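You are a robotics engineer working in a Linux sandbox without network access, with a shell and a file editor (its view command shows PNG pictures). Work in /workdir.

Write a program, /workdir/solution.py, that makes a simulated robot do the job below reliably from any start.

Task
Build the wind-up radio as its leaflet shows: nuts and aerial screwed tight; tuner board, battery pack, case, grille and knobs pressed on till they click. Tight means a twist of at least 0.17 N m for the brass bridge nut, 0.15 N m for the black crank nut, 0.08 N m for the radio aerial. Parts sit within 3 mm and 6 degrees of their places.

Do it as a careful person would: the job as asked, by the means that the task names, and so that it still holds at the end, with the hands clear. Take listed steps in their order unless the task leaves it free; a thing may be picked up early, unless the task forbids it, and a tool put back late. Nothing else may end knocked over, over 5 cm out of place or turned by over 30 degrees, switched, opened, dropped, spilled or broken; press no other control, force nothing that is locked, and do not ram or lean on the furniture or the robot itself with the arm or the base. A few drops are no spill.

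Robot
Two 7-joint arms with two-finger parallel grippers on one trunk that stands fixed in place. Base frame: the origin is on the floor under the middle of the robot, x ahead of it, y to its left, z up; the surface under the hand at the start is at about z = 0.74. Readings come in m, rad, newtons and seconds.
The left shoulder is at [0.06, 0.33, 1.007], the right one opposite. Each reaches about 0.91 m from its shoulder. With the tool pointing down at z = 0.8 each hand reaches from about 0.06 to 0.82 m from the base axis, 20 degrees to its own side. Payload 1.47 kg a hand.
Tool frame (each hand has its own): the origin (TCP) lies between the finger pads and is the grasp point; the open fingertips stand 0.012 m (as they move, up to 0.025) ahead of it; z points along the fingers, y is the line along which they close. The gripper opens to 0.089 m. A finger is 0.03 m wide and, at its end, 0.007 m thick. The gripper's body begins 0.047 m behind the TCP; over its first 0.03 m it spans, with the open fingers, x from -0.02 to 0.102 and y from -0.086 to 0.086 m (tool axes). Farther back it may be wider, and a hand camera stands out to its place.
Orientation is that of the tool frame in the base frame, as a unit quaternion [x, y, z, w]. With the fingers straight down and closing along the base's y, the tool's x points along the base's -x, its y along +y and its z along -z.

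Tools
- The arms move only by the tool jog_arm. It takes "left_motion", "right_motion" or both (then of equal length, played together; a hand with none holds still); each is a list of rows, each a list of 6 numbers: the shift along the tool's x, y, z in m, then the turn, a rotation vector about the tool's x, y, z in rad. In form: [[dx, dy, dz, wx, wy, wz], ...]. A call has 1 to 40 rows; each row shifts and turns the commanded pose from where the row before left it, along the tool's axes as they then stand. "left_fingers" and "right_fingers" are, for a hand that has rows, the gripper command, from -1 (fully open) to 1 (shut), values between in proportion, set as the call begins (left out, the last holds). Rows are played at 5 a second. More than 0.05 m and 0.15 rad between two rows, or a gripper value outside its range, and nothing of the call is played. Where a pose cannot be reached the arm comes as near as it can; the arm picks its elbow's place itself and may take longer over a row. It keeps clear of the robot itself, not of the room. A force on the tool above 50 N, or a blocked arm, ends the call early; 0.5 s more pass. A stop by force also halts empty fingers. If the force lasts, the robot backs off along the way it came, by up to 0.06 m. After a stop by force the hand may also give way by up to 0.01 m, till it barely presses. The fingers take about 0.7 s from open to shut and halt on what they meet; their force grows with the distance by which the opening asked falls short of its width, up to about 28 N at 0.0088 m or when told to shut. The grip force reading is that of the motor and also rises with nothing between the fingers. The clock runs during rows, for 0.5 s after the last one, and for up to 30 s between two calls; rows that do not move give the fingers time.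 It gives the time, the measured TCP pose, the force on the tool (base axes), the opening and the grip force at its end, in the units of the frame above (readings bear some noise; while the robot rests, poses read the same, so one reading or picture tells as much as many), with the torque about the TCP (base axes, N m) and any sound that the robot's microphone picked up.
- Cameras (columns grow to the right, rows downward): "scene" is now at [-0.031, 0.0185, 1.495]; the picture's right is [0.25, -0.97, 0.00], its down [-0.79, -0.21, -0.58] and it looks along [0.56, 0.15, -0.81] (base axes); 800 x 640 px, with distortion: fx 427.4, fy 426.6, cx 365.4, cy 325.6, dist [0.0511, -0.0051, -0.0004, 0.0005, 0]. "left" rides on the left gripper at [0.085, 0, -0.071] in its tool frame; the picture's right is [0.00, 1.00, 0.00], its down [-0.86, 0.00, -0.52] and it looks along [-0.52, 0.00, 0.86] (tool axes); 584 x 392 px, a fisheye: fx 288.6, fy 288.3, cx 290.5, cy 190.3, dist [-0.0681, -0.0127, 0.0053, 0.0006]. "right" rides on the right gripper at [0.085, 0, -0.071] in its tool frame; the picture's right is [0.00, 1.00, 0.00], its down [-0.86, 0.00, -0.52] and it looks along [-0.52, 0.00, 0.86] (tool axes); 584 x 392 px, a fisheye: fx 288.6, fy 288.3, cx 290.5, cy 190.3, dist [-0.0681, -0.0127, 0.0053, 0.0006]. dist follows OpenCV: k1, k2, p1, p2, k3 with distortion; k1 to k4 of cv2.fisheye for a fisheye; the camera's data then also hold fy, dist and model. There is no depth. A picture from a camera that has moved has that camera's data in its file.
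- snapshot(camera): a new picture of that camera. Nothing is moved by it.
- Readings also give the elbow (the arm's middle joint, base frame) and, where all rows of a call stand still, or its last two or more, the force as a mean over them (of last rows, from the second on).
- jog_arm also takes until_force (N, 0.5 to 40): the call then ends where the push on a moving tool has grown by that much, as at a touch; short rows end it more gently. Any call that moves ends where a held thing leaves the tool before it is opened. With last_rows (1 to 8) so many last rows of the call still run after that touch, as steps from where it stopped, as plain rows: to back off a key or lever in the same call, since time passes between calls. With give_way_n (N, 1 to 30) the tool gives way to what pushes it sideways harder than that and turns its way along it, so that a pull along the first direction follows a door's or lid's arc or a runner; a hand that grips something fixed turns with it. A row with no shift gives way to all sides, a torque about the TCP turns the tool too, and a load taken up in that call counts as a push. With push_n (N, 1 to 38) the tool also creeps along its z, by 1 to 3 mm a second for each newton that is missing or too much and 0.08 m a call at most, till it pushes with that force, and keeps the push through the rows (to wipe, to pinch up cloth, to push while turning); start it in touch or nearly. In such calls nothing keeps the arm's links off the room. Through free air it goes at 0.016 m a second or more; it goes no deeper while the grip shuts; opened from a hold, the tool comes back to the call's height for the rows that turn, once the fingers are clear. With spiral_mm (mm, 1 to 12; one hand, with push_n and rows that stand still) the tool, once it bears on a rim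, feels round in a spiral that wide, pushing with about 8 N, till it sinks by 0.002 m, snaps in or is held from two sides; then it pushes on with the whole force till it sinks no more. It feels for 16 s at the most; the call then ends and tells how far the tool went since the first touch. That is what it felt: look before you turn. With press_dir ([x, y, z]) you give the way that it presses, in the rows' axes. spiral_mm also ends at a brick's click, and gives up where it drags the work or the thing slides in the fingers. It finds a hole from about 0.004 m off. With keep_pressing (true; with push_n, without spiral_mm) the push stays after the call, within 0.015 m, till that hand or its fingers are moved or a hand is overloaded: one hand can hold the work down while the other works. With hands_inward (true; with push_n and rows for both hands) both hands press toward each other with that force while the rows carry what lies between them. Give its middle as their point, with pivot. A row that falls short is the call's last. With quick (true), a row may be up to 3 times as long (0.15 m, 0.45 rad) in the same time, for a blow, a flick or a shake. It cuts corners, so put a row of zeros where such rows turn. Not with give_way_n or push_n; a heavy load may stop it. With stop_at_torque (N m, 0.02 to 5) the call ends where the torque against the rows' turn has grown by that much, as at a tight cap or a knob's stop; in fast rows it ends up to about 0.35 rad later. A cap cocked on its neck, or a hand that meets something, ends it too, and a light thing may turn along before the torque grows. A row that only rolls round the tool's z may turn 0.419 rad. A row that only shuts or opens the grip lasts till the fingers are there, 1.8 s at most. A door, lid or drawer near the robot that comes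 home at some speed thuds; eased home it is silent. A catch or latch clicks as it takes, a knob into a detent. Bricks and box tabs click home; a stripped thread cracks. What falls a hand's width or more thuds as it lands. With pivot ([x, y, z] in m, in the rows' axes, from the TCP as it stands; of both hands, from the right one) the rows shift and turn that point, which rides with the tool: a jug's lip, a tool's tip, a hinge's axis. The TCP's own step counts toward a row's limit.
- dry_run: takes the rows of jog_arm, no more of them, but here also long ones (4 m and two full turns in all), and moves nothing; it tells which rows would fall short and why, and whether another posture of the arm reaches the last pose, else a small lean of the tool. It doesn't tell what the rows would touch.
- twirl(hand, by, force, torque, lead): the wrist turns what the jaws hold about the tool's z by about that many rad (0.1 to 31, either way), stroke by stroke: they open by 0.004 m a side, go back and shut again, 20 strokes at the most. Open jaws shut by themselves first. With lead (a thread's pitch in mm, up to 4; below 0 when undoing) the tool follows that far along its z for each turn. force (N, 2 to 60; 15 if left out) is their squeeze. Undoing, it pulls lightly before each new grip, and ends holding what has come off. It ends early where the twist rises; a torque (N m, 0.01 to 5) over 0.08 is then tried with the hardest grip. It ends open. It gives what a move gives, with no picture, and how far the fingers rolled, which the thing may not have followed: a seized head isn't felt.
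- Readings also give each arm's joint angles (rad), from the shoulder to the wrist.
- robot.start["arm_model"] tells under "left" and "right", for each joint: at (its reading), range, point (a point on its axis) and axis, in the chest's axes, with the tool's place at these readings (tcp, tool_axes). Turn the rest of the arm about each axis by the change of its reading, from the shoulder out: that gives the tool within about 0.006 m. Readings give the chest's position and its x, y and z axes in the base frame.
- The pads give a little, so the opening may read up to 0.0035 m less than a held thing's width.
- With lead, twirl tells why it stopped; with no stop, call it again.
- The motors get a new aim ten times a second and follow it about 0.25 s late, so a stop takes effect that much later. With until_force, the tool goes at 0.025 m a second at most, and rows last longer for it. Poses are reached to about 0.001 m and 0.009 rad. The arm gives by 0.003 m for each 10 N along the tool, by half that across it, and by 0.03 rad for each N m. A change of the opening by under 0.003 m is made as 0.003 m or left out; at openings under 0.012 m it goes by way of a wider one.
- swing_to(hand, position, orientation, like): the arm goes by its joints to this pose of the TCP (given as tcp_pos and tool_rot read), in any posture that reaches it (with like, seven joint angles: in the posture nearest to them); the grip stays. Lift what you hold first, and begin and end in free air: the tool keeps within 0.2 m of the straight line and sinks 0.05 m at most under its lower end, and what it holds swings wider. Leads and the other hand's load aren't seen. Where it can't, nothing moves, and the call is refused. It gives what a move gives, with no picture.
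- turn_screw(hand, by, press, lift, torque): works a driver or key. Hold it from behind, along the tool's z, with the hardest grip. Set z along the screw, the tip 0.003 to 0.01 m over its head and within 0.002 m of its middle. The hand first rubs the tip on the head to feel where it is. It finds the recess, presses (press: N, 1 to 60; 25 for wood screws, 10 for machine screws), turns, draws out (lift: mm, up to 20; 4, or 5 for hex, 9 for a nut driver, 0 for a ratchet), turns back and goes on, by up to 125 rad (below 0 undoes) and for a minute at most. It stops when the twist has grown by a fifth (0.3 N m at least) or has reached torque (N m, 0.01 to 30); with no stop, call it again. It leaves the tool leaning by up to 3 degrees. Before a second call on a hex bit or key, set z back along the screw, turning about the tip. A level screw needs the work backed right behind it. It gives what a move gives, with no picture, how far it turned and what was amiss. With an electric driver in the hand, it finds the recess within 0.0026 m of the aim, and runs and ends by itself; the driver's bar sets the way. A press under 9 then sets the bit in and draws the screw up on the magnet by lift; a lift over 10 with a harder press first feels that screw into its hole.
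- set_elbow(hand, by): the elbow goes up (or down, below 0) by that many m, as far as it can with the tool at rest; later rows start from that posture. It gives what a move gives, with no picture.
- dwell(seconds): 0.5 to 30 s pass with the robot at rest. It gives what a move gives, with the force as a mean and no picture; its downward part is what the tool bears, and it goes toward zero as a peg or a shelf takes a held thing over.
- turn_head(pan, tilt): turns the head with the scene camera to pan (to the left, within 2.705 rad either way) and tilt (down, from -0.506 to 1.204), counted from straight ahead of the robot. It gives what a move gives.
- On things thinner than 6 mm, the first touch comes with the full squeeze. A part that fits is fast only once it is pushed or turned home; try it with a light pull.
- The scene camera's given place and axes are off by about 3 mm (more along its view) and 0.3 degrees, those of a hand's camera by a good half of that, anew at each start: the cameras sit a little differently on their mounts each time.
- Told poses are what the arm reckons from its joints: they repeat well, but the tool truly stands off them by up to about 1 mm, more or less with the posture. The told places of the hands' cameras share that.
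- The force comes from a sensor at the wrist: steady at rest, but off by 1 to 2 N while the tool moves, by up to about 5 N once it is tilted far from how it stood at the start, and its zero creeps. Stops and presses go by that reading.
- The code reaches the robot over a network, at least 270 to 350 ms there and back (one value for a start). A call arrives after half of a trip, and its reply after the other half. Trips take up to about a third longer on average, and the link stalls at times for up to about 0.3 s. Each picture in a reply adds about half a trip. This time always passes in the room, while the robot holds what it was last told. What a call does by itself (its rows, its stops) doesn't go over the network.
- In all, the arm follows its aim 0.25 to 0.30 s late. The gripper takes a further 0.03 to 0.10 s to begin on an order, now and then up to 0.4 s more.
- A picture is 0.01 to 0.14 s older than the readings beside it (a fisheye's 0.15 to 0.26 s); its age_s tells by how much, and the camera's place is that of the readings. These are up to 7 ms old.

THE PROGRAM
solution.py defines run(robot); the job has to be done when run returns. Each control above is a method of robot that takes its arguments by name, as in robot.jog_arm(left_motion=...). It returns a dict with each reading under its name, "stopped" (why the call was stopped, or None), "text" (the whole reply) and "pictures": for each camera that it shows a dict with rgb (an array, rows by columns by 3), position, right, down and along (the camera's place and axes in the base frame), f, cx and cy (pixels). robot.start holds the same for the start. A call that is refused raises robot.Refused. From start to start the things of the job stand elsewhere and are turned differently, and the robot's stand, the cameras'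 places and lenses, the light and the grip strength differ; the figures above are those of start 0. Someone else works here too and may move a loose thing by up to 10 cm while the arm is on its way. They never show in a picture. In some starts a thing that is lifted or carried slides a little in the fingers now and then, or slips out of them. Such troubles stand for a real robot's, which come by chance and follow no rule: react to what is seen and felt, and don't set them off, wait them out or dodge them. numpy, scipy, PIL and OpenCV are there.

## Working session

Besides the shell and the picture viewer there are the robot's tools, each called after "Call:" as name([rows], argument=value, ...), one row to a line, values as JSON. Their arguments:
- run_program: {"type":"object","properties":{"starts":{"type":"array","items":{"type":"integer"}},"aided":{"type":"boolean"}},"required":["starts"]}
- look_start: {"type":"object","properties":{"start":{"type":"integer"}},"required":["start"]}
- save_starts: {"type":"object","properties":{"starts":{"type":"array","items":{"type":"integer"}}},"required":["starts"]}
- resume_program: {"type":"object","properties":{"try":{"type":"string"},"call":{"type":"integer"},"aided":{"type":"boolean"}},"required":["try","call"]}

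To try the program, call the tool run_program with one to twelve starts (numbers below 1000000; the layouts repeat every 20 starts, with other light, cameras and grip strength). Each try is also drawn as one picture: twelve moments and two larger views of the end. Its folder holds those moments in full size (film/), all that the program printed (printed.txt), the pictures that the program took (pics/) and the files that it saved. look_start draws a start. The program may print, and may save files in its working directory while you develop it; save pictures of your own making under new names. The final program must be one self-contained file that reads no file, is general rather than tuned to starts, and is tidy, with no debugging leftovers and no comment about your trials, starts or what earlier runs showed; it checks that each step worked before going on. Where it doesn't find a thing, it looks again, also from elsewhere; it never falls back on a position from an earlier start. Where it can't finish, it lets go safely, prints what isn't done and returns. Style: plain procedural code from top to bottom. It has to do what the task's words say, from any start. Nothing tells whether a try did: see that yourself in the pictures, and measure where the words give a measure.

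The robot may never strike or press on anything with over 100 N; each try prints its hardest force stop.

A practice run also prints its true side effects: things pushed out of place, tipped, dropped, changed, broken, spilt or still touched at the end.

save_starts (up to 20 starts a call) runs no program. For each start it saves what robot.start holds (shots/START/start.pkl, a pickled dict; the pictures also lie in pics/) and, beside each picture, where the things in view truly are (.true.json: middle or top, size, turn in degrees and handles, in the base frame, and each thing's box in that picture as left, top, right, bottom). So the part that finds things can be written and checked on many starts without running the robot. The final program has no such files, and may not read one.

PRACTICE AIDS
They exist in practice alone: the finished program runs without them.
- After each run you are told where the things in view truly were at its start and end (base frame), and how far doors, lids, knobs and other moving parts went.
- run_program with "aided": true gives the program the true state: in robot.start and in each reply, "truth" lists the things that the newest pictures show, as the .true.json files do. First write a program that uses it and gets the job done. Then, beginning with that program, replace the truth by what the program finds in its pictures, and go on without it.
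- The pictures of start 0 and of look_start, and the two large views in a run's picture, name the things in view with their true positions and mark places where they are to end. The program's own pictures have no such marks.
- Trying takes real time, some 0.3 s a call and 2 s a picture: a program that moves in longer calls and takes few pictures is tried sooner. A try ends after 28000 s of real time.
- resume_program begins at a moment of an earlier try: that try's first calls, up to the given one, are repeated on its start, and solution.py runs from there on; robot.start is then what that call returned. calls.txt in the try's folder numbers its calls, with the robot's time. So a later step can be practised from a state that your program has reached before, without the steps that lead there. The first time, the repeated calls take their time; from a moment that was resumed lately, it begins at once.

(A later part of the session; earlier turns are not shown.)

```bash
cd /workdir; cat > w/geo.py <<'EOF'
import numpy as np, cv2, json, pickle
from PIL import Image
def loadpic(path):
    p=json.load(open(path+'.json'))
    for k in ('position','right','down','along','dist'): p[k]=np.array(p[k],float)
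    p['rgb']=np.array(Image.open(path+'.png').convert('RGB'))
    return p
def axes(p):
    A=np.array([p['right'],p['down'],p['along']],float)
    u,_,v=np.linalg.svd(A); return u@v
def project(p,X):
    X=np.asarray(X,float); c=(X-p['position'])@axes(p).T
    k=p['dist']
    if p['model']=='fisheye':
        r=np.hypot(c[...,0],c[...,1])+1e-12; t=np.arctan2(r,c[...,2]); t2=t*t
        d=t*(1+t2*(k[0]+t2*(k[1]+t2*(k[2]+t2*k[3]))))
        x,y=c[...,0]/r*d,c[...,1]/r*d
    else:
        a,b=c[...,0]/c[...,2],c[...,1]/c[...,2]; r2=a*a+b*b; g=1+r2*(k[0]+r2*(k[1]+r2*k[4]))
        x=a*g+2*k[2]*a*b+k[3]*(r2+2*a*a); y=b*g+k[2]*(r2+2*b*b)+2*k[3]*a*b
    return np.stack([p['f']*x+p['cx'],p['fy']*y+p['cy']],-1)
def rays(p,uv):
    uv=np.asarray(uv,float); sh=uv.shape[:-1]; K=np.array([[p['f'],0,p['cx']],[0,p['fy'],p['cy']],[0,0,1]])
    if p['model']=='fisheye':
        x=(uv[...,0]-p['cx'])/p['f']; y=(uv[...,1]-p['cy'])/p['fy']; d=np.hypot(x,y)+1e-12; t=d.copy(); k=p['dist']
        for _ in range(12):
            t2=t*t; t=d/(1+t2*(k[0]+t2*(k[1]+t2*(k[2]+t2*k[3]))))
        c=np.stack([x/d*np.sin(t),y/d*np.sin(t),np.cos(t)],-1)
    else:
        n=cv2.undistortPoints(uv.reshape(-1,1,2),K,p['dist']).reshape(*sh,2)
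        c=np.concatenate([n,np.ones(sh+(1,))],-1); c/=np.linalg.norm(c,axis=-1,keepdims=True)
    return c@axes(p)
def onplane(p,uv,z):
    d=rays(p,uv); return p['position']+d*((z-p['position'][2])/d[...,2])[...,None]
def ortho(p,c,half,res,z,yaw=0):
    n=int(2*half/res); g=(np.arange(n)-n/2+.5)*res
    a,b=np.meshgrid(-g,-g,indexing='ij'); cs,sn=np.cos(yaw),np.sin(yaw)
    X=np.stack([c[0]+cs*a-sn*b,c[1]+sn*a+cs*b,np.full_like(a,z)],-1)
    uv=project(p,X).astype(np.float32)
    return cv2.remap(p['rgb'],uv[...,0],uv[...,1],cv2.INTER_CUBIC)
def tri(pics,uvs):
    A=np.zeros((3,3));b=np.zeros(3)
    for p,uv in zip(pics,uvs):
        d=rays(p,np.array(uv,float)); M=np.eye(3)-np.outer(d,d); A+=M; b+=M@p['position']
    return np.linalg.solve(A,b)
def sheet(ims,cols,path,scale=1):
    ims=[Image.fromarray(i) if isinstance(i,np.ndarray) else i for i in ims]
    ims=[i.resize((int(i.width*scale),int(i.height*scale)),Image.LANCZOS) for i in ims]
    w=max(i.width for i in ims);h=max(i.height for i in ims)
    W=Image.new('RGB',(w*cols,h*((len(ims)+cols-1)//cols)))
    for k,i in enumerate(ims): W.paste(i,((k%cols)*w,(k//cols)*h))
    W.save(path)
EOF
cd w; python3 -c "
from geo import *
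p=loadpic('../shots/0/pics/000_scene'); l=loadpic('../shots/0/pics/000_left')
print(onplane(p,[443,248],.74), onplane(p,[355,238],.74), onplane(l,[196,279],.74),onplane(l,[386,277],.74))
r=loadpic('../shots/0/pics/000_right')
print(tri([p,r],[[466,112],[386,385]]))
print(onplane(p,[[160,148],[668,492],[0,335],[622,215]],.74))
"
```

```text
[0.76753636 0.0275407  0.74      ] [0.74736086 0.24853327 0.74      ] [0.76145675 0.02457548 0.74      ] [0.75628737 0.41566012 0.74      ]
[0.96623612 0.05383845 0.95042412]
[[ 0.96887368  0.91662875  0.74      ]
 [ 0.28744376 -0.41687872  0.74      ]
 [ 0.27547093  0.88039903  0.74      ]
 [ 0.99885141 -0.40084227  0.74      ]]
```

```bash
cd /workdir; cat > solution.py <<'EOF'
import numpy as np, os, sys, time
from scipy.spatial.transform import Rotation as Rot
def down(yaw=0,pitch=0):
    return (Rot.from_euler('z',yaw)*Rot.from_euler('y',-pitch)*Rot.from_quat([0,1,0,0])).as_matrix()
def run(robot):
    print(os.getcwd(), os.listdir('.'), os.path.exists('/workdir/w/geo.py'), sys.version, [a for a in dir(robot) if a[0]!='_'])
    S=dict(robot.start)
    def go(h,p,R,**k):
        p0=np.array(S[h+'_tcp_pos']);R0=Rot.from_quat(S[h+'_tool_rot']).as_matrix()
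        w=Rot.from_matrix(R0.T@R).as_rotvec(); d=np.array(p)-p0
        n=int(max(np.linalg.norm(d)/.04,np.linalg.norm(w)/.13))+1
        rows=[]
        for i in range(n):
            Ri=R0@Rot.from_rotvec(w*i/n).as_matrix()
            rows.append(list(Ri.T@d/n)+list(w/n))
        t=time.time()
        r=robot.jog_arm(**{h+'_motion':rows},**k); S.update(r)
        print(n,'rows',round(time.time()-t,2),'s', list(r['pictures']), 'want',p); print(r['text'])
    P=np.radians(35)
    R=down(0,P)
    go('left',[.6,.22,1.05],R)
    robot.snapshot(camera='left')
    for z,x in ((.99,.78),(.91,.755),(.85,.73)):
        for y in (.10,.22,.34):
            go('left',[x,y,z],R)
            t=time.time(); r=robot.snapshot(camera='left'); print('snap',time.time()-t, r.keys())
EOF
```

```text
(no output)
```

Call:
run_program(starts=[0], aided=true)

```text
start 0: the program ran to its end; ended at 28 s after 20 calls; force stops 0; side effects: none; picture: runs/002_start0/film.png
truly, at the start (base frame, m): radio chassis middle [0.462, 0.219, 0.796], turned -180.0 degrees; spring drum middle [0.7, -0.037, 0.78], turned 18.0 degrees; cream gear middle [0.571, -0.083, 0.771], turned -51.0 degrees; red gear middle [0.354, 0.005, 0.757], turned -114.0 degrees; small dynamo middle [0.509, -0.235, 0.754], turned -30.0 degrees; white spacer middle [0.343, 0.087, 0.757], turned -56.0 degrees; white spacer middle [0.313, 0.223, 0.757], turned 104.0 degrees; blue gear bridge middle [0.492, -0.026, 0.769], turned -90.0 degrees; small loudspeaker middle [0.585, -0.257, 0.764], turned 93.0 degrees; yellow crank middle [0.299, 0.294, 0.755], turned 99.0 degrees; brass bridge nut middle [0.326, 0.098, 0.747], turned -147.0 degrees; brass bridge nut middle [0.635, 0.171, 0.747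], turned -55.0 degrees; tuner board middle [0.626, 0.379, 0.749], turned -77.0 degrees; green battery pack middle [0.4, 0.518, 0.747], turned -66.0 degrees; teal radio case middle [0.621, 0.628, 0.779], turned 51.0 degrees; speaker grille middle [0.298, 0.52, 0.747], turned -63.0 degrees
truly, at the end (base frame, m): radio chassis middle [0.462, 0.219, 0.796], turned -180.0 degrees; spring drum middle [0.7, -0.037, 0.78], turned 18.0 degrees; cream gear middle [0.571, -0.083, 0.771], turned -51.0 degrees; red gear middle [0.354, 0.005, 0.757], turned -114.0 degrees; small dynamo middle [0.509, -0.235, 0.754], turned -30.0 degrees; white spacer middle [0.343, 0.087, 0.757], turned -56.0 degrees; white spacer middle [0.313, 0.223, 0.757], turned 104.0 degrees; blue gear bridge middle [0.492, -0.026, 0.769], turned -90.0 degrees; small loudspeaker middle [0.585, -0.257, 0.764], turned 93.0 degrees; yellow crank middle [0.299, 0.294, 0.755], turned 99.0 degrees; brass bridge nut middle [0.326, 0.098, 0.747], turned -147.0 degrees; brass bridge nut middle [0.635, 0.171, 0.747], turned -55.0 degrees; tuner board middle [0.626, 0.379, 0.749], turned -77.0 degrees; green battery pack middle [0.4, 0.518, 0.747], turned -66.0 degrees; teal radio case middle [0.621, 0.628, 0.779], turned 51.0 degrees; speaker grille middle [0.298, 0.52, 0.747], turned -63.0 degrees
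ft_elbow: [0.2679, 0.261, 1.209]
right_tcp_pos: [0.4411, -0.1407, 1.0428]
right_tool_rot: [0.0, 1.0, 0.0, 0.0]
right_force: [0.0, -0.1, 0.3]
right_ft_torque: [0.02, 0.01, 0.0]
right_grip_width: 0.0887
right_grasp_force: 0.0
right_joint angles: [1.258, -0.246, -0.712, 2.014, -0.166, 1.319, -2.538]
right_elbow: [0.0819, -0.372, 1.3009]
left joints allow a turn about the tool's z of: [1.047, -6.283]
chest position: [-0.0, 0.0, 1.0069]
chest axes: [[1.0, 0.0, 0.0], [0.0, 1.0, 0.0], [0.0, 0.0, 1.0]]
head pan, tilt: [0.255, 0.951]
snap 1.2099506855010986 dict_keys(['stopped', 'text', 'taken', 'truth', 'pictures'])
3 rows 0.73 s [] want [0.73, 0.22, 0.85]
t: 24.7
left_tcp_pos: [0.7295, 0.2191, 0.8492]
left_tool_rot: [0.002, 0.954, -0.004, 0.3]
left_force: [-0.3, -0.4, 0.2]
left_ft_torque: [0.03, -0.02, 0.03]
left_grip_width: 0.0887
left_grasp_force: 0.0
left_joint angles: [0.054, 0.571, 0.075, 1.852, -0.686, 0.147, -2.389]
left_elbow: [0.2618, 0.315, 1.2249]
right_tcp_pos: [0.4411, -0.1407, 1.0428]
right_tool_rot: [0.0, 1.0, 0.0, 0.0]
right_force: [0.1, 0.0, 0.3]
right_ft_torque: [0.0, 0.02, 0.01]
right_grip_width: 0.0887
right_grasp_force: 0.3
right_joint angles: [1.258, -0.248, -0.712, 2.014, -0.166, 1.319, -2.538]
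right_elbow: [0.0819, -0.372, 1.3009]
left joints allow a turn about the tool's z of: [0.873, -6.283]
chest position: [-0.0, -0.0001, 1.0069]
chest axes: [[1.0, 0.0, 0.0], [0.0, 1.0, 0.0001], [0.0, -0.0001, 1.0]]
head pan, tilt: [0.255, 0.951]
snap 0.7872414588928223 dict_keys(['stopped', 'text', 'taken', 'truth', 'pictures'])
4 rows 0.82 s [] want [0.73, 0.34, 0.85]
t: 26.9
left_tcp_pos: [0.7287, 0.3384, 0.8508]
left_tool_rot: [-0.001, 0.954, 0.0, 0.3]
left_force: [-0.2, -0.9, 0.2]
left_ft_torque: [0.09, 0.0, 0.06]
left_grip_width: 0.0887
left_grasp_force: 0.0
left_joint angles: [-0.304, 0.559, 0.251, 1.908, -0.634, 0.101, -2.656]
left_elbow: [0.2531, 0.377, 1.228]
right_tcp_pos: [0.4411, -0.1408, 1.0428]
right_tool_rot: [0.0, 1.0, 0.0, 0.0]
right_force: [0.1, -0.2, 0.4]
right_ft_torque: [0.03, 0.02, 0.01]
right_grip_width: 0.0887
right_grasp_force: 0.0
right_joint angles: [1.258, -0.248, -0.712, 2.014, -0.166, 1.319, -2.538]
right_elbow: [0.0819, -0.372, 1.3009]
left joints allow a turn about the tool's z of: [0.698, -6.283]
chest position: [-0.0, -0.0001, 1.0069]
chest axes: [[1.0, 0.0, 0.0], [0.0, 1.0, 0.0001], [0.0, -0.0001, 1.0]]
head pan, tilt: [0.255, 0.951]
snap 0.8104021549224854 dict_keys(['stopped', 'text', 'taken', 'truth', 'pictures'])
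```

```bash
cd /workdir; ls runs runs/002_start0 runs/002_start0/pics; head -40 runs/002_start0/printed.txt; grep -E "rows|tcp_pos" runs/002_start0/printed.txt | grep -v right; head -5 runs/002_start0/calls.txt | cut -c1-300
```

```text
runs:
002_start0

runs/002_start0:
calls.txt
film
film.png
pics
printed.txt
solution.py

runs/002_start0/pics:
000_left.json
000_left.png
000_right.json
000_right.png
000_scene.json
000_scene.png
002_left.json
002_left.png
005_left.json
005_left.png
007_left.json
007_left.png
010_left.json
010_left.png
012_left.json
012_left.png
015_left.json
015_left.png
017_left.json
017_left.png
020_left.json
020_left.png
022_left.json
022_left.png
024_left.json
024_left.png
/workdir/runs/002_start0 ['.link', 'solution.py', 'printed.txt', 'pics'] True 3.13.15 (main, Aug  5 2026, 12:25:43) [GCC 15.3.0] ['Refused', 'start']
5 rows 1.09 s [] want [0.6, 0.22, 1.05]
t: 1.7
left_tcp_pos: [0.5999, 0.2201, 1.0499]
left_tool_rot: [0.0, 0.954, 0.002, 0.298]
left_force: [-0.2, -0.4, -0.1]
left_ft_torque: [0.04, -0.02, 0.03]
left_grip_width: 0.0887
left_grasp_force: 0.1
left_joint angles: [0.981, -0.178, -0.723, 2.175, -0.494, 0.555, -2.56]
left_elbow: [0.082, 0.3601, 1.302]
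right_tcp_pos: [0.4411, -0.1406, 1.0428]
right_tool_rot: [0.0, 1.0, 0.0, 0.0]
right_force: [-0.1, 0.1, -0.4]
right_ft_torque: [-0.02, -0.02, 0.01]
right_grip_width: 0.0887
right_grasp_force: 0.1
right_joint angles: [1.26, -0.248, -0.712, 2.014, -0.166, 1.319, -2.538]
right_elbow: [0.0819, -0.3719, 1.3011]
left joints allow a turn about the tool's z of: [0.524, -5.76]
chest position: [-0.0, 0.0, 1.0069]
chest axes: [[1.0, 0.0, 0.0], [0.0, 1.0, 0.0], [0.0, 0.0, 1.0]]
head pan, tilt: [0.255, 0.951]
6 rows 1.38 s [] want [0.78, 0.1, 0.99]
t: 5.2
left_tcp_pos: [0.7805, 0.0994, 0.993]
left_tool_rot: [-0.002, 0.953, -0.001, 0.302]
left_force: [-0.3, -0.2, -0.1]
left_ft_torque: [0.02, -0.05, 0.01]
left_grip_width: 0.0887
left_grasp_force: 0.0
left_joint angles: [0.737, 0.684, -0.548, 1.346, 0.199, 0.609, -2.873]
left_elbow: [0.2408, 0.2021, 1.2059]
right_tcp_pos: [0.4411, -0.1406, 1.0428]
right_tool_rot: [0.0, 1.0, 0.0, 0.0]
right_force: [0.0, -0.1, 0.4]
right_ft_torque: [0.02, 0.01, 0.0]
right_grip_width: 0.0887
right_grasp_force: 0.1
right_joint angles: [1.258, -0.246, -0.712, 2.014, -0.166, 1.319, -2.538]
5 rows 1.09 s [] want [0.6, 0.22, 1.05]
left_tcp_pos: [0.5999, 0.2201, 1.0499]
6 rows 1.38 s [] want [0.78, 0.1, 0.99]
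left_tcp_pos: [0.7805, 0.0994, 0.993]
4 rows 0.97 s [] want [0.78, 0.22, 0.99]
left_tcp_pos: [0.78, 0.2186, 0.9895]
4 rows 1.24 s [] want [0.78, 0.34, 0.99]
left_tcp_pos: [0.7804, 0.3403, 0.9892]
7 rows 1.54 s [] want [0.755, 0.1, 0.91]
left_tcp_pos: [0.7547, 0.1028, 0.91]
3 rows 1.14 s [] want [0.755, 0.22, 0.91]
left_tcp_pos: [0.7547, 0.2178, 0.9099]
4 rows 1.01 s [] want [0.755, 0.34, 0.91]
left_tcp_pos: [0.7551, 0.3401, 0.9096]
7 rows 1.46 s [] want [0.73, 0.1, 0.85]
left_tcp_pos: [0.7305, 0.1013, 0.852]
3 rows 0.73 s [] want [0.73, 0.22, 0.85]
left_tcp_pos: [0.7295, 0.2191, 0.8492]
4 rows 0.82 s [] want [0.73, 0.34, 0.85]
left_tcp_pos: [0.7287, 0.3384, 0.8508]
1 1.7 s jog_arm
2 2.1 s snapshot
3 5.2 s jog_arm
4 5.6 s snapshot
5 7.5 s jog_arm
```

```bash
cd /workdir/w; python3 -c "
from geo import *
import glob
f=sorted(glob.glob('../runs/002_start0/pics/0*_left.png'))[1:]
sheet([Image.open(x).rotate(180) for x in f],3,'a.png')
"
```

```text
(no output)
```

View /workdir/w/a.png

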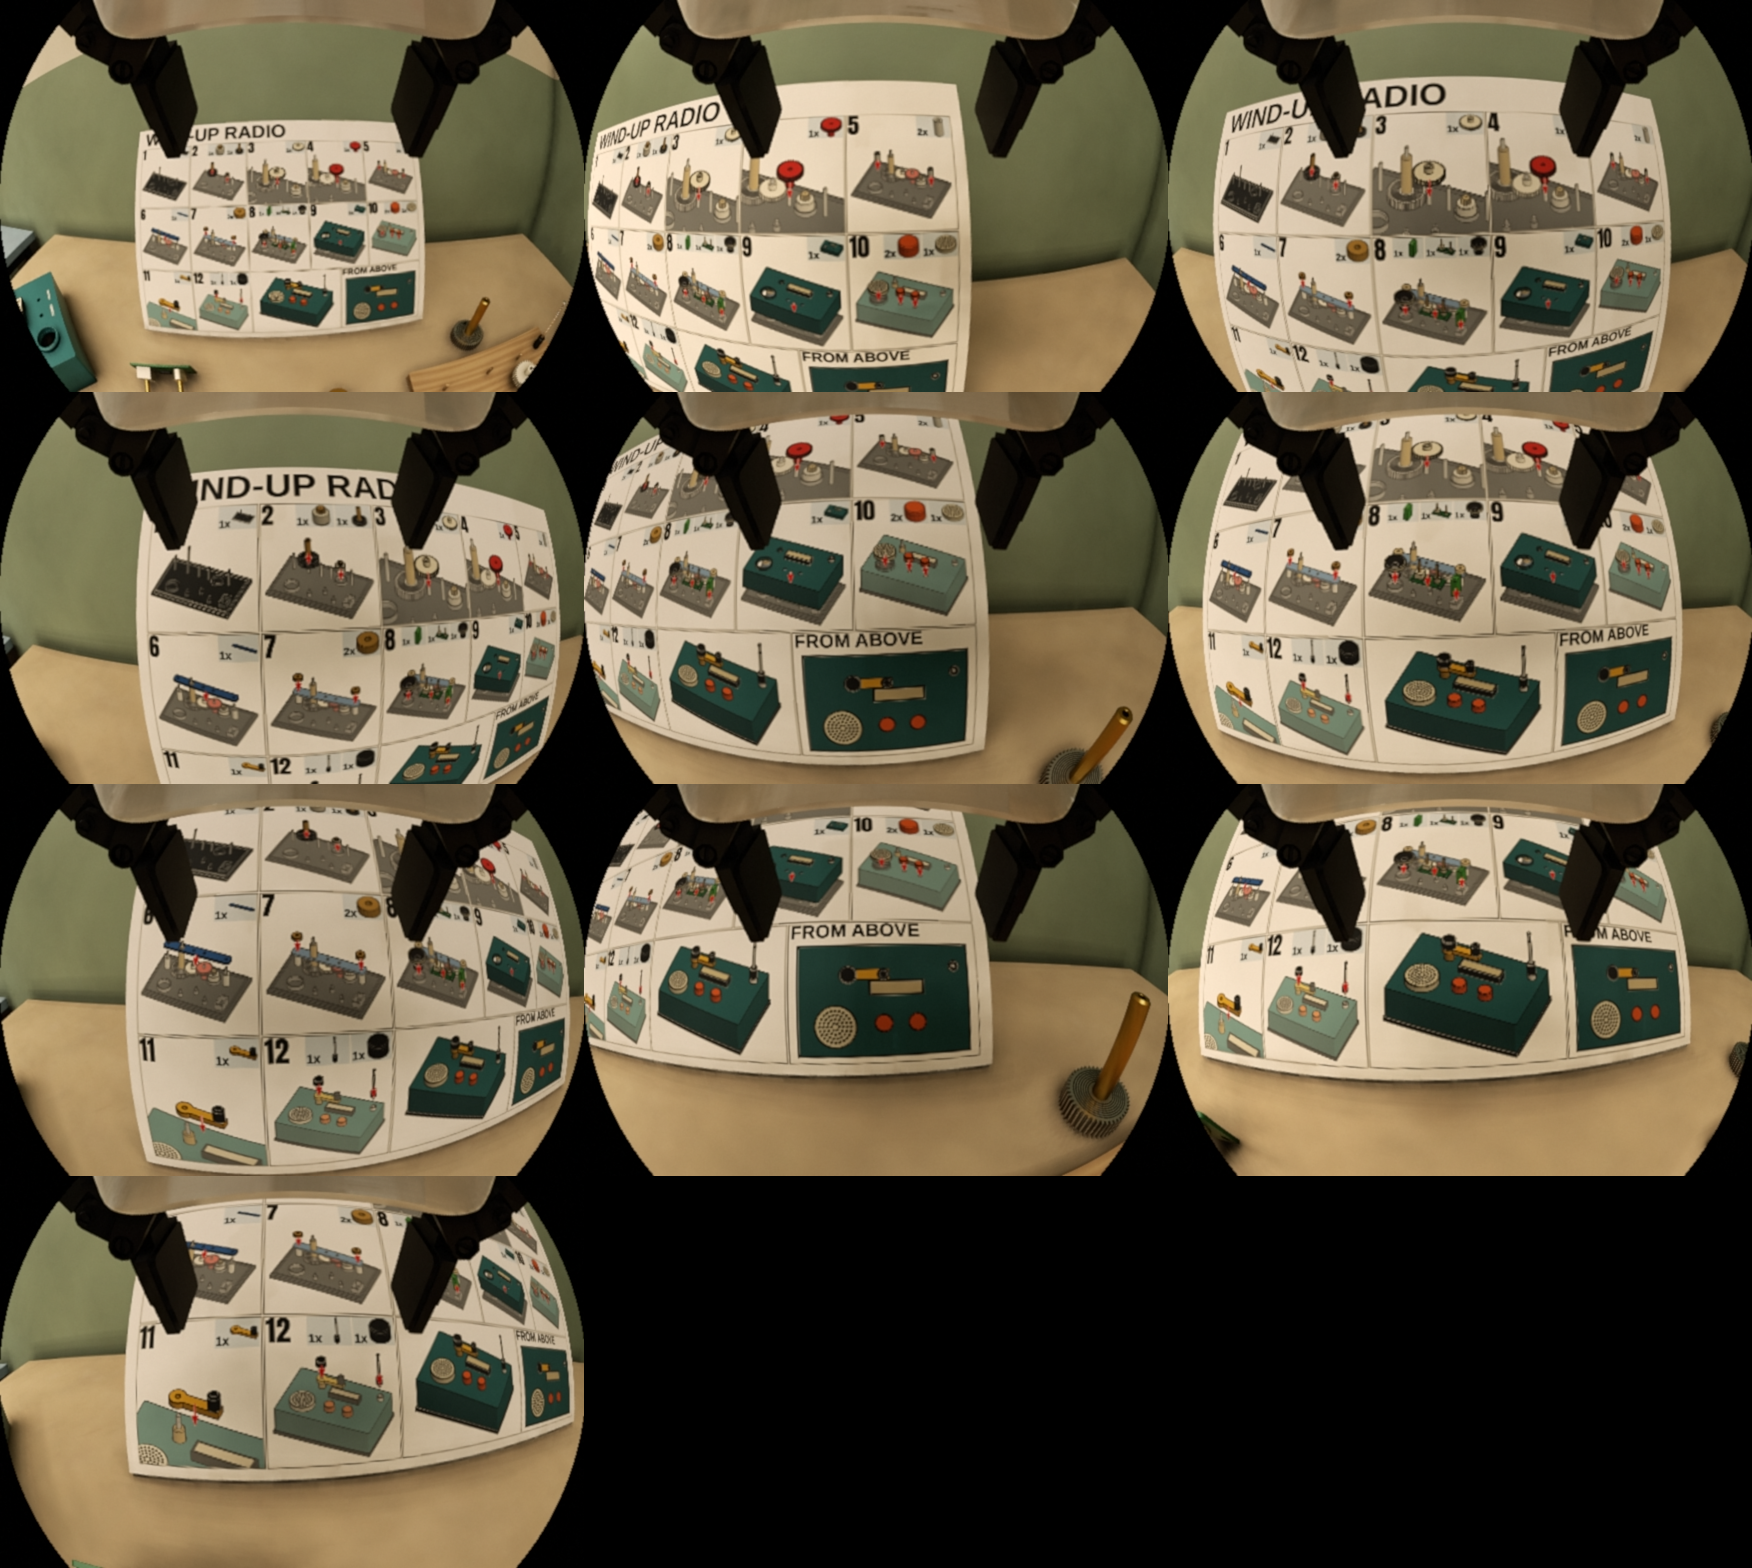

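```bash
cd /workdir/w; cat > leaf.py <<'EOF'
from geo import *
import glob
f=sorted(glob.glob('../runs/002_start0/pics/0*_left.png'))[1:]
P=[loadpic(x[:-4]) for x in f]
def uv(k,x,y): return [583-(x-584*(k%3)),391-(y-392*(k//3))]
tr=tri([P[0],P[1],P[2]],[uv(0,418,121),uv(1,956,84),uv(2,1651,98)])
br=tri([P[0],P[4],P[7]],[uv(0,424,328),uv(4,985,750),uv(7,993,1066)])
bl=tri([P[0],P[6],P[9]],[uv(0,145,330),uv(6,147,1162),uv(9,133,1474)])
print(tr,br,bl)
W=1950;H=int(np.linalg.norm(tr-br)/0.0002)
a,b=np.meshgrid(np.linspace(0,1,W),np.linspace(1,0,H))
X=bl+a[...,None]*(br-bl)+b[...,None]*(tr-br)
best=np.full(a.shape,9.);out=np.zeros((H,W,3),np.uint8)
for p in P[1:]:
    u=project(p,X).astype(np.float32); im=cv2.remap(p['rgb'],u[...,0],u[...,1],cv2.INTER_CUBIC)
    d=np.linalg.norm(X-p['position'],axis=-1)
    ok=(u[...,1]>5)&((u[...,1]<228)|((abs(u[...,0]-290)<85)&(u[...,1]<340)))&(abs(u[...,0]-290)<240)
    m=ok&(d<best); out[m]=im[m]; best[m]=d[m]
g=cv2.GaussianBlur(out,(0,0),3); out=cv2.addWeighted(out,2.2,g,-1.1,10)
Image.fromarray(out).save('leaf.png')
EOF
python3 leaf.py
```

```text
[0.90728055 0.0300284  1.00637711] [0.74530952 0.02721343 0.7466223 ] [0.72801768 0.44282609 0.74341805]
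```

View /workdir/w/leaf.png

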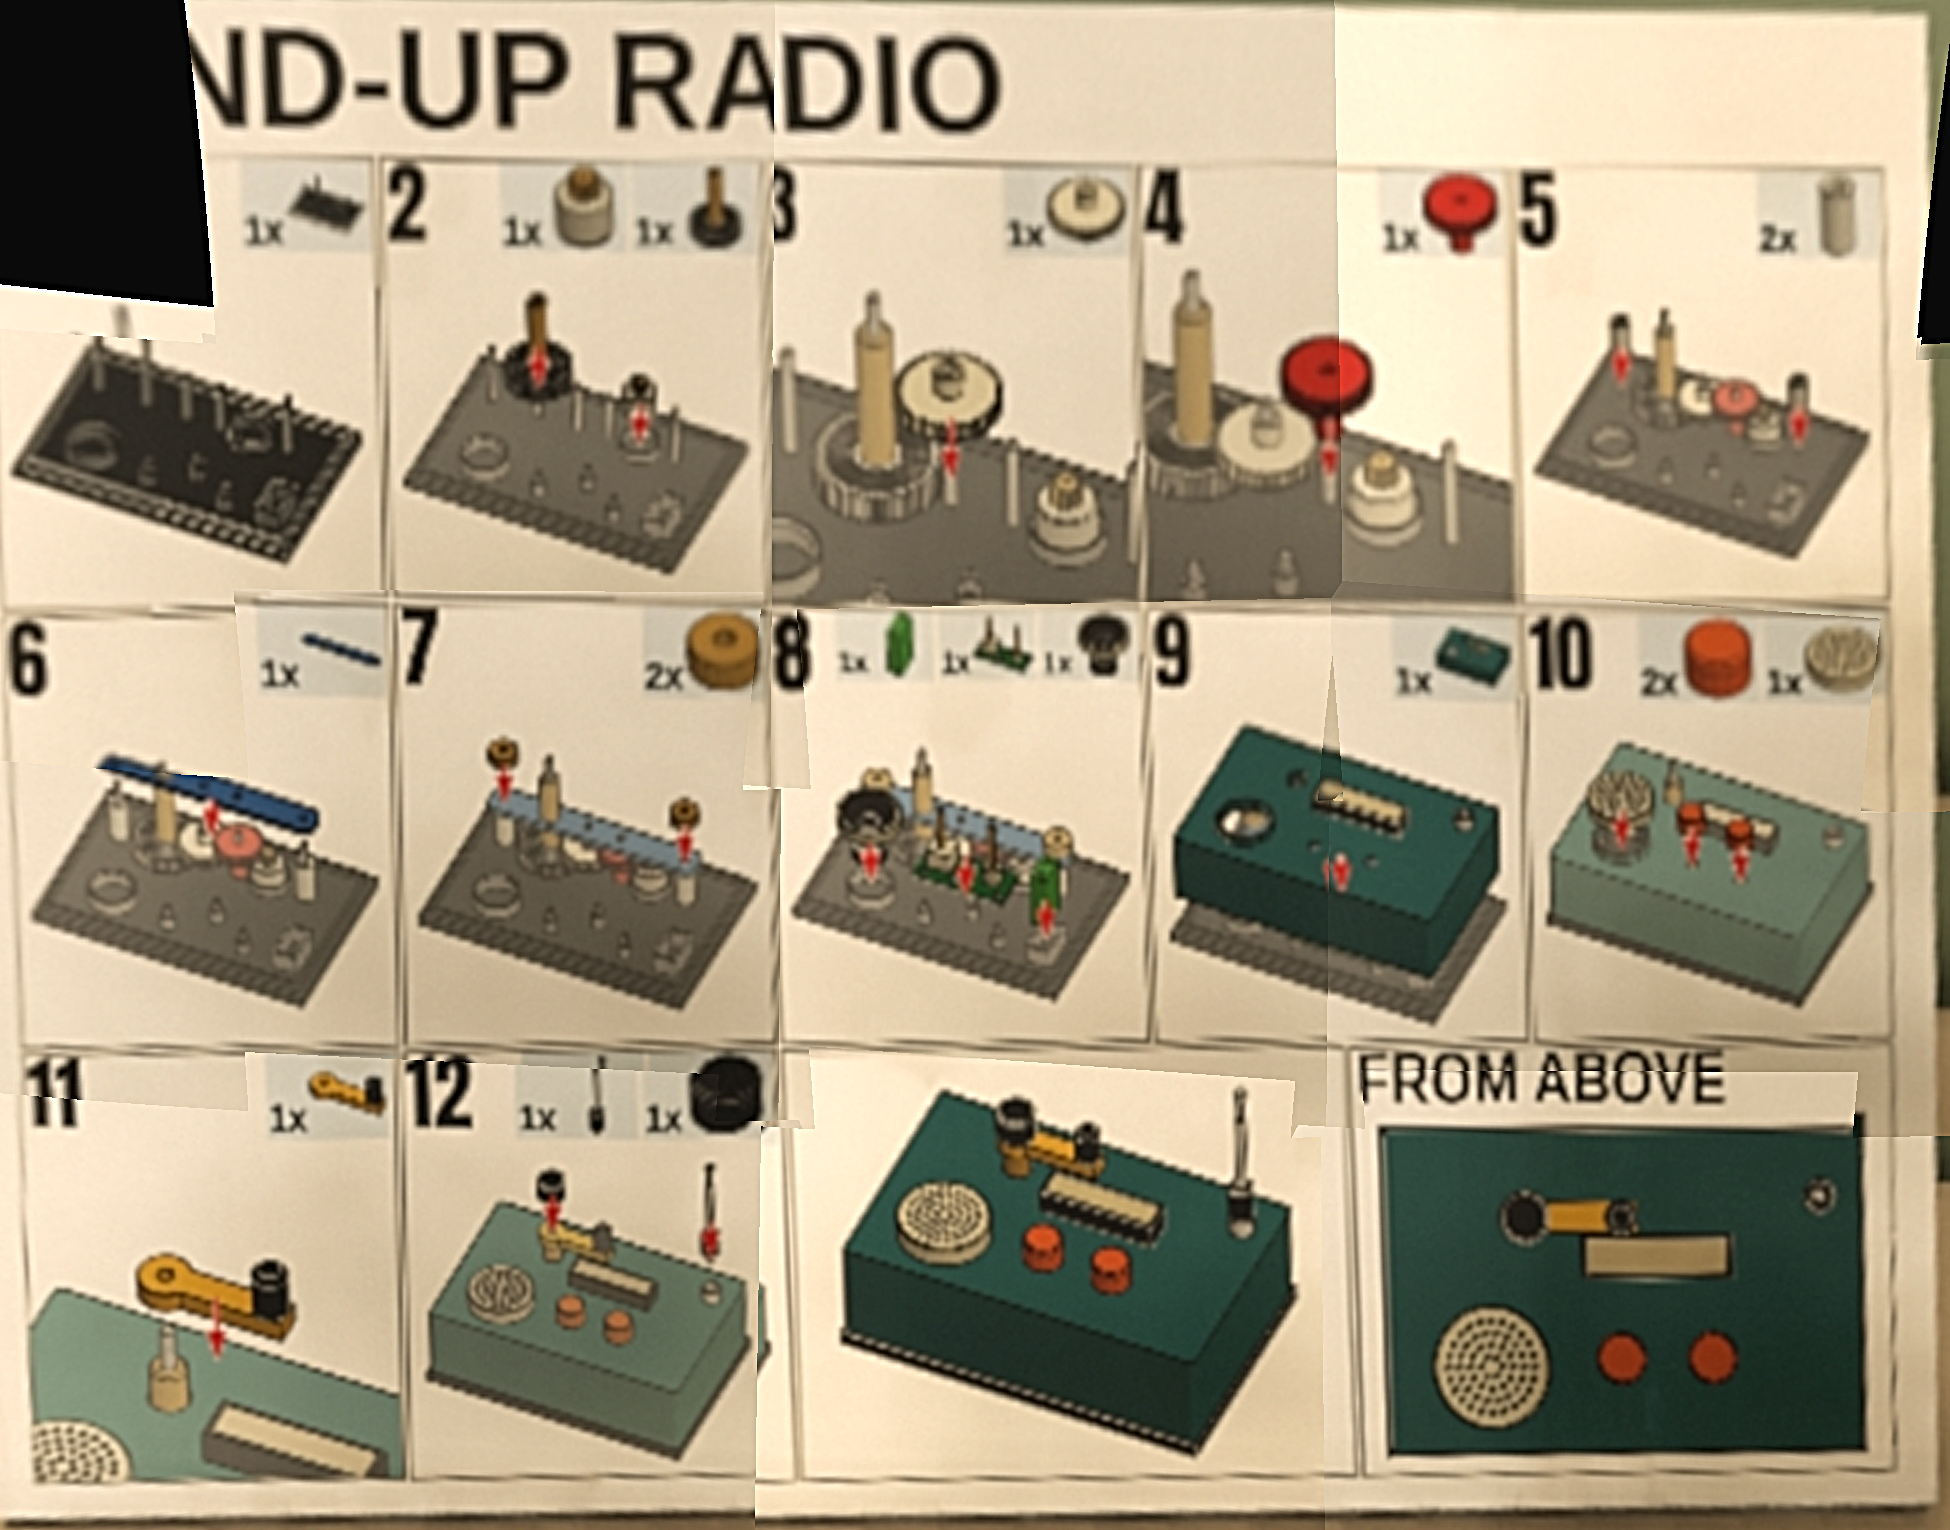

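View /workdir/runs/002_start0/film.png

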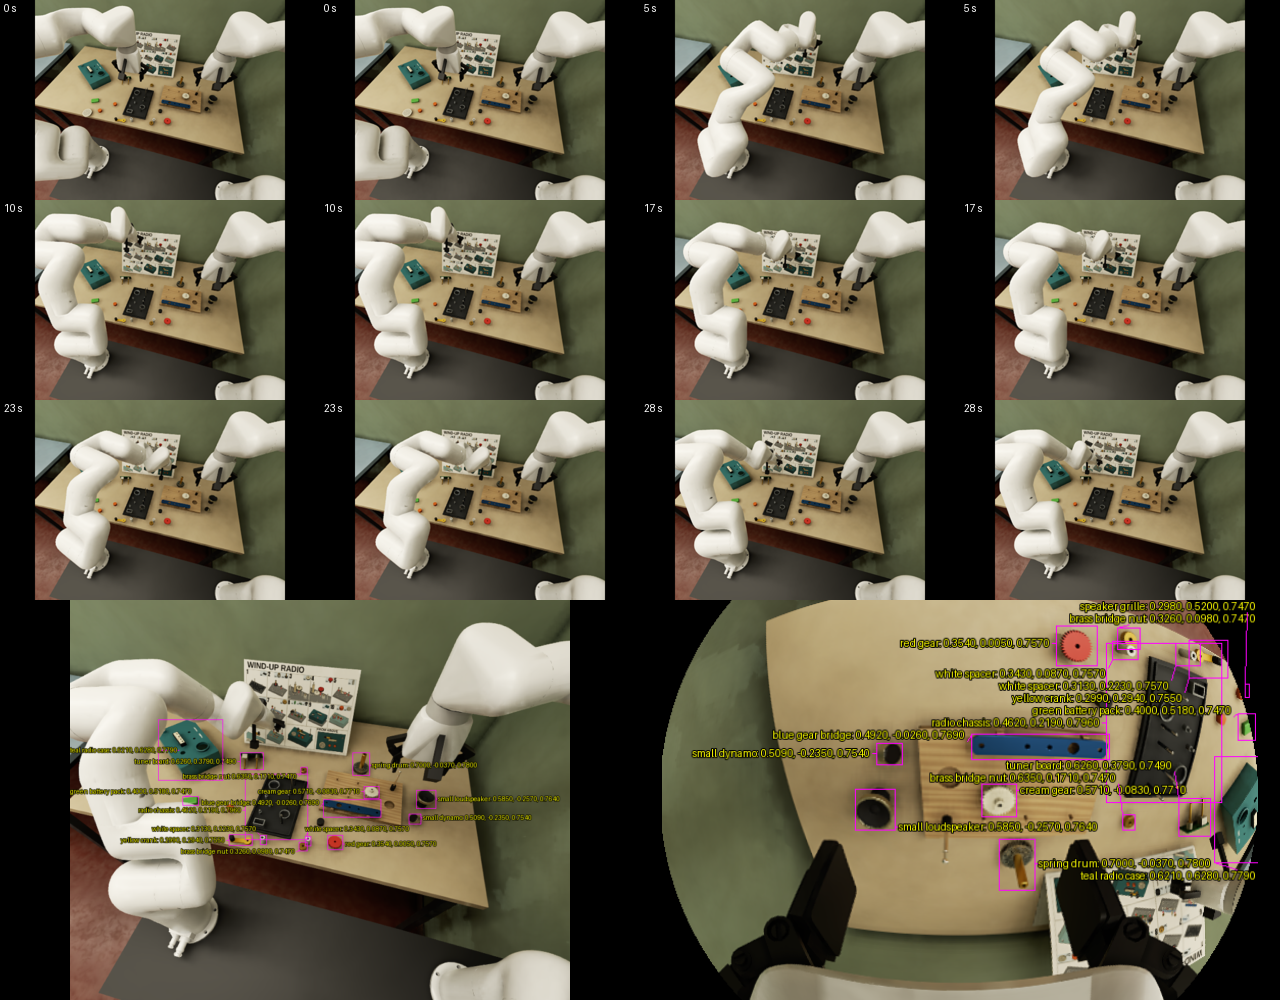

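```bash
cd /workdir; ls runs/002_start0/film; python3 -c "
from PIL import Image;import glob
for f in glob.glob('runs/002_start0/film/*')[:3]: print(Image.open(f).size)"; pip list 2>/dev/null | head -40; which gcc g++ cc; lscpu | grep -E "Model name|Flags" | cut -c1-600
```

```text
00_0s.png
01_0s.png
02_5s.png
03_5s.png
04_10s.png
05_10s.png
06_17s.png
07_17s.png
08_23s.png
09_23s.png
10_28s.png
11_28s.png
(640, 400)
(640, 400)
(640, 400)which: no gcc in (/usr/local/sbin:/usr/local/bin:/usr/sbin:/usr/bin:/sbin:/bin)
which: no g++ in (/usr/local/sbin:/usr/local/bin:/usr/sbin:/usr/bin:/sbin:/bin)
which: no cc in (/usr/local/sbin:/usr/local/bin:/usr/sbin:/usr/bin:/sbin:/bin)
bash: lscpu: command not found
```

```bash
cd /workdir/w; python3 -c "
from geo import *
ims=[]
for s in range(7,20):
    p=loadpic(f'../shots/{s}/pics/000_scene')
    ims.append(ortho(p,[.55,.1],.62,.002,.75)[130:490])
    print(s,p['position'],round(p['f']), [loadpic(f'../shots/{s}/pics/000_'+c)['position'] for c in ('left','right')],loadpic(f'../shots/{s}/pics/000_left')['f'],loadpic(f'../shots/{s}/pics/000_left')['rgb'].shape)
sheet(ims[:12],3,'a.png')
"
```

```text
7 [-0.0361  0.0238  1.4933] 334 [array([0.306 , 0.2469, 1.1212]), array([ 0.4189, -0.0646,  1.1915])] 288.6 (392, 584, 3)
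8 [-0.0305  0.01    1.4958] 337 [array([0.3238, 0.2164, 1.1153]), array([ 0.3419, -0.1778,  1.1403])] 288.6 (392, 584, 3)
9 [-0.0315  0.0065  1.494 ] 304 [array([0.321 , 0.2213, 1.1242]), array([ 0.3571, -0.1361,  1.1116])] 288.6 (392, 584, 3)
10 [-0.0285  0.0134  1.4989] 432 [array([0.3312, 0.2031, 1.1502]), array([ 0.2804, -0.1398,  1.1581])] 288.6 (392, 584, 3)
11 [-0.0343  0.0097  1.4914] 331 [array([0.295 , 0.0929, 1.1431]), array([ 0.2596, -0.1852,  1.176 ])] 288.6 (392, 584, 3)
12 [-0.0302  0.0126  1.4967] 318 [array([0.3537, 0.1442, 1.1318]), array([ 0.3302, -0.2036,  1.1155])] 288.6 (392, 584, 3)
13 [-0.0307  0.0124  1.496 ] 402 [array([0.3027, 0.0524, 1.1603]), array([ 0.3154, -0.2315,  1.1644])] 288.6 (392, 584, 3)
14 [-0.0303  0.013   1.4966] 373 [array([0.2943, 0.0967, 1.1657]), array([ 0.257 , -0.191 ,  1.1929])] 288.6 (392, 584, 3)
15 [-0.0307  0.0122  1.4959] 427 [array([0.2706, 0.1633, 1.1667]), array([ 0.338 , -0.1873,  1.1191])] 288.6 (392, 584, 3)
16 [-0.0303  0.0169  1.4975] 392 [array([0.3028, 0.2529, 1.1268]), array([ 0.3644, -0.1097,  1.1128])] 288.6 (392, 584, 3)
17 [-0.0264  0.0038  1.5003] 333 [array([0.27  , 0.1636, 1.1738]), array([ 0.3519, -0.1531,  1.1192])] 288.6 (392, 584, 3)
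18 [-0.0295  0.0053  1.4964] 394 [array([0.2933, 0.1016, 1.1424]), array([ 0.316 , -0.2307,  1.1159])] 288.6 (392, 584, 3)
19 [-0.0314  0.0156  1.4958] 312 [array([0.3351, 0.1946, 1.1072]), array([ 0.2871, -0.1205,  1.1622])] 288.6 (392, 584, 3)
```

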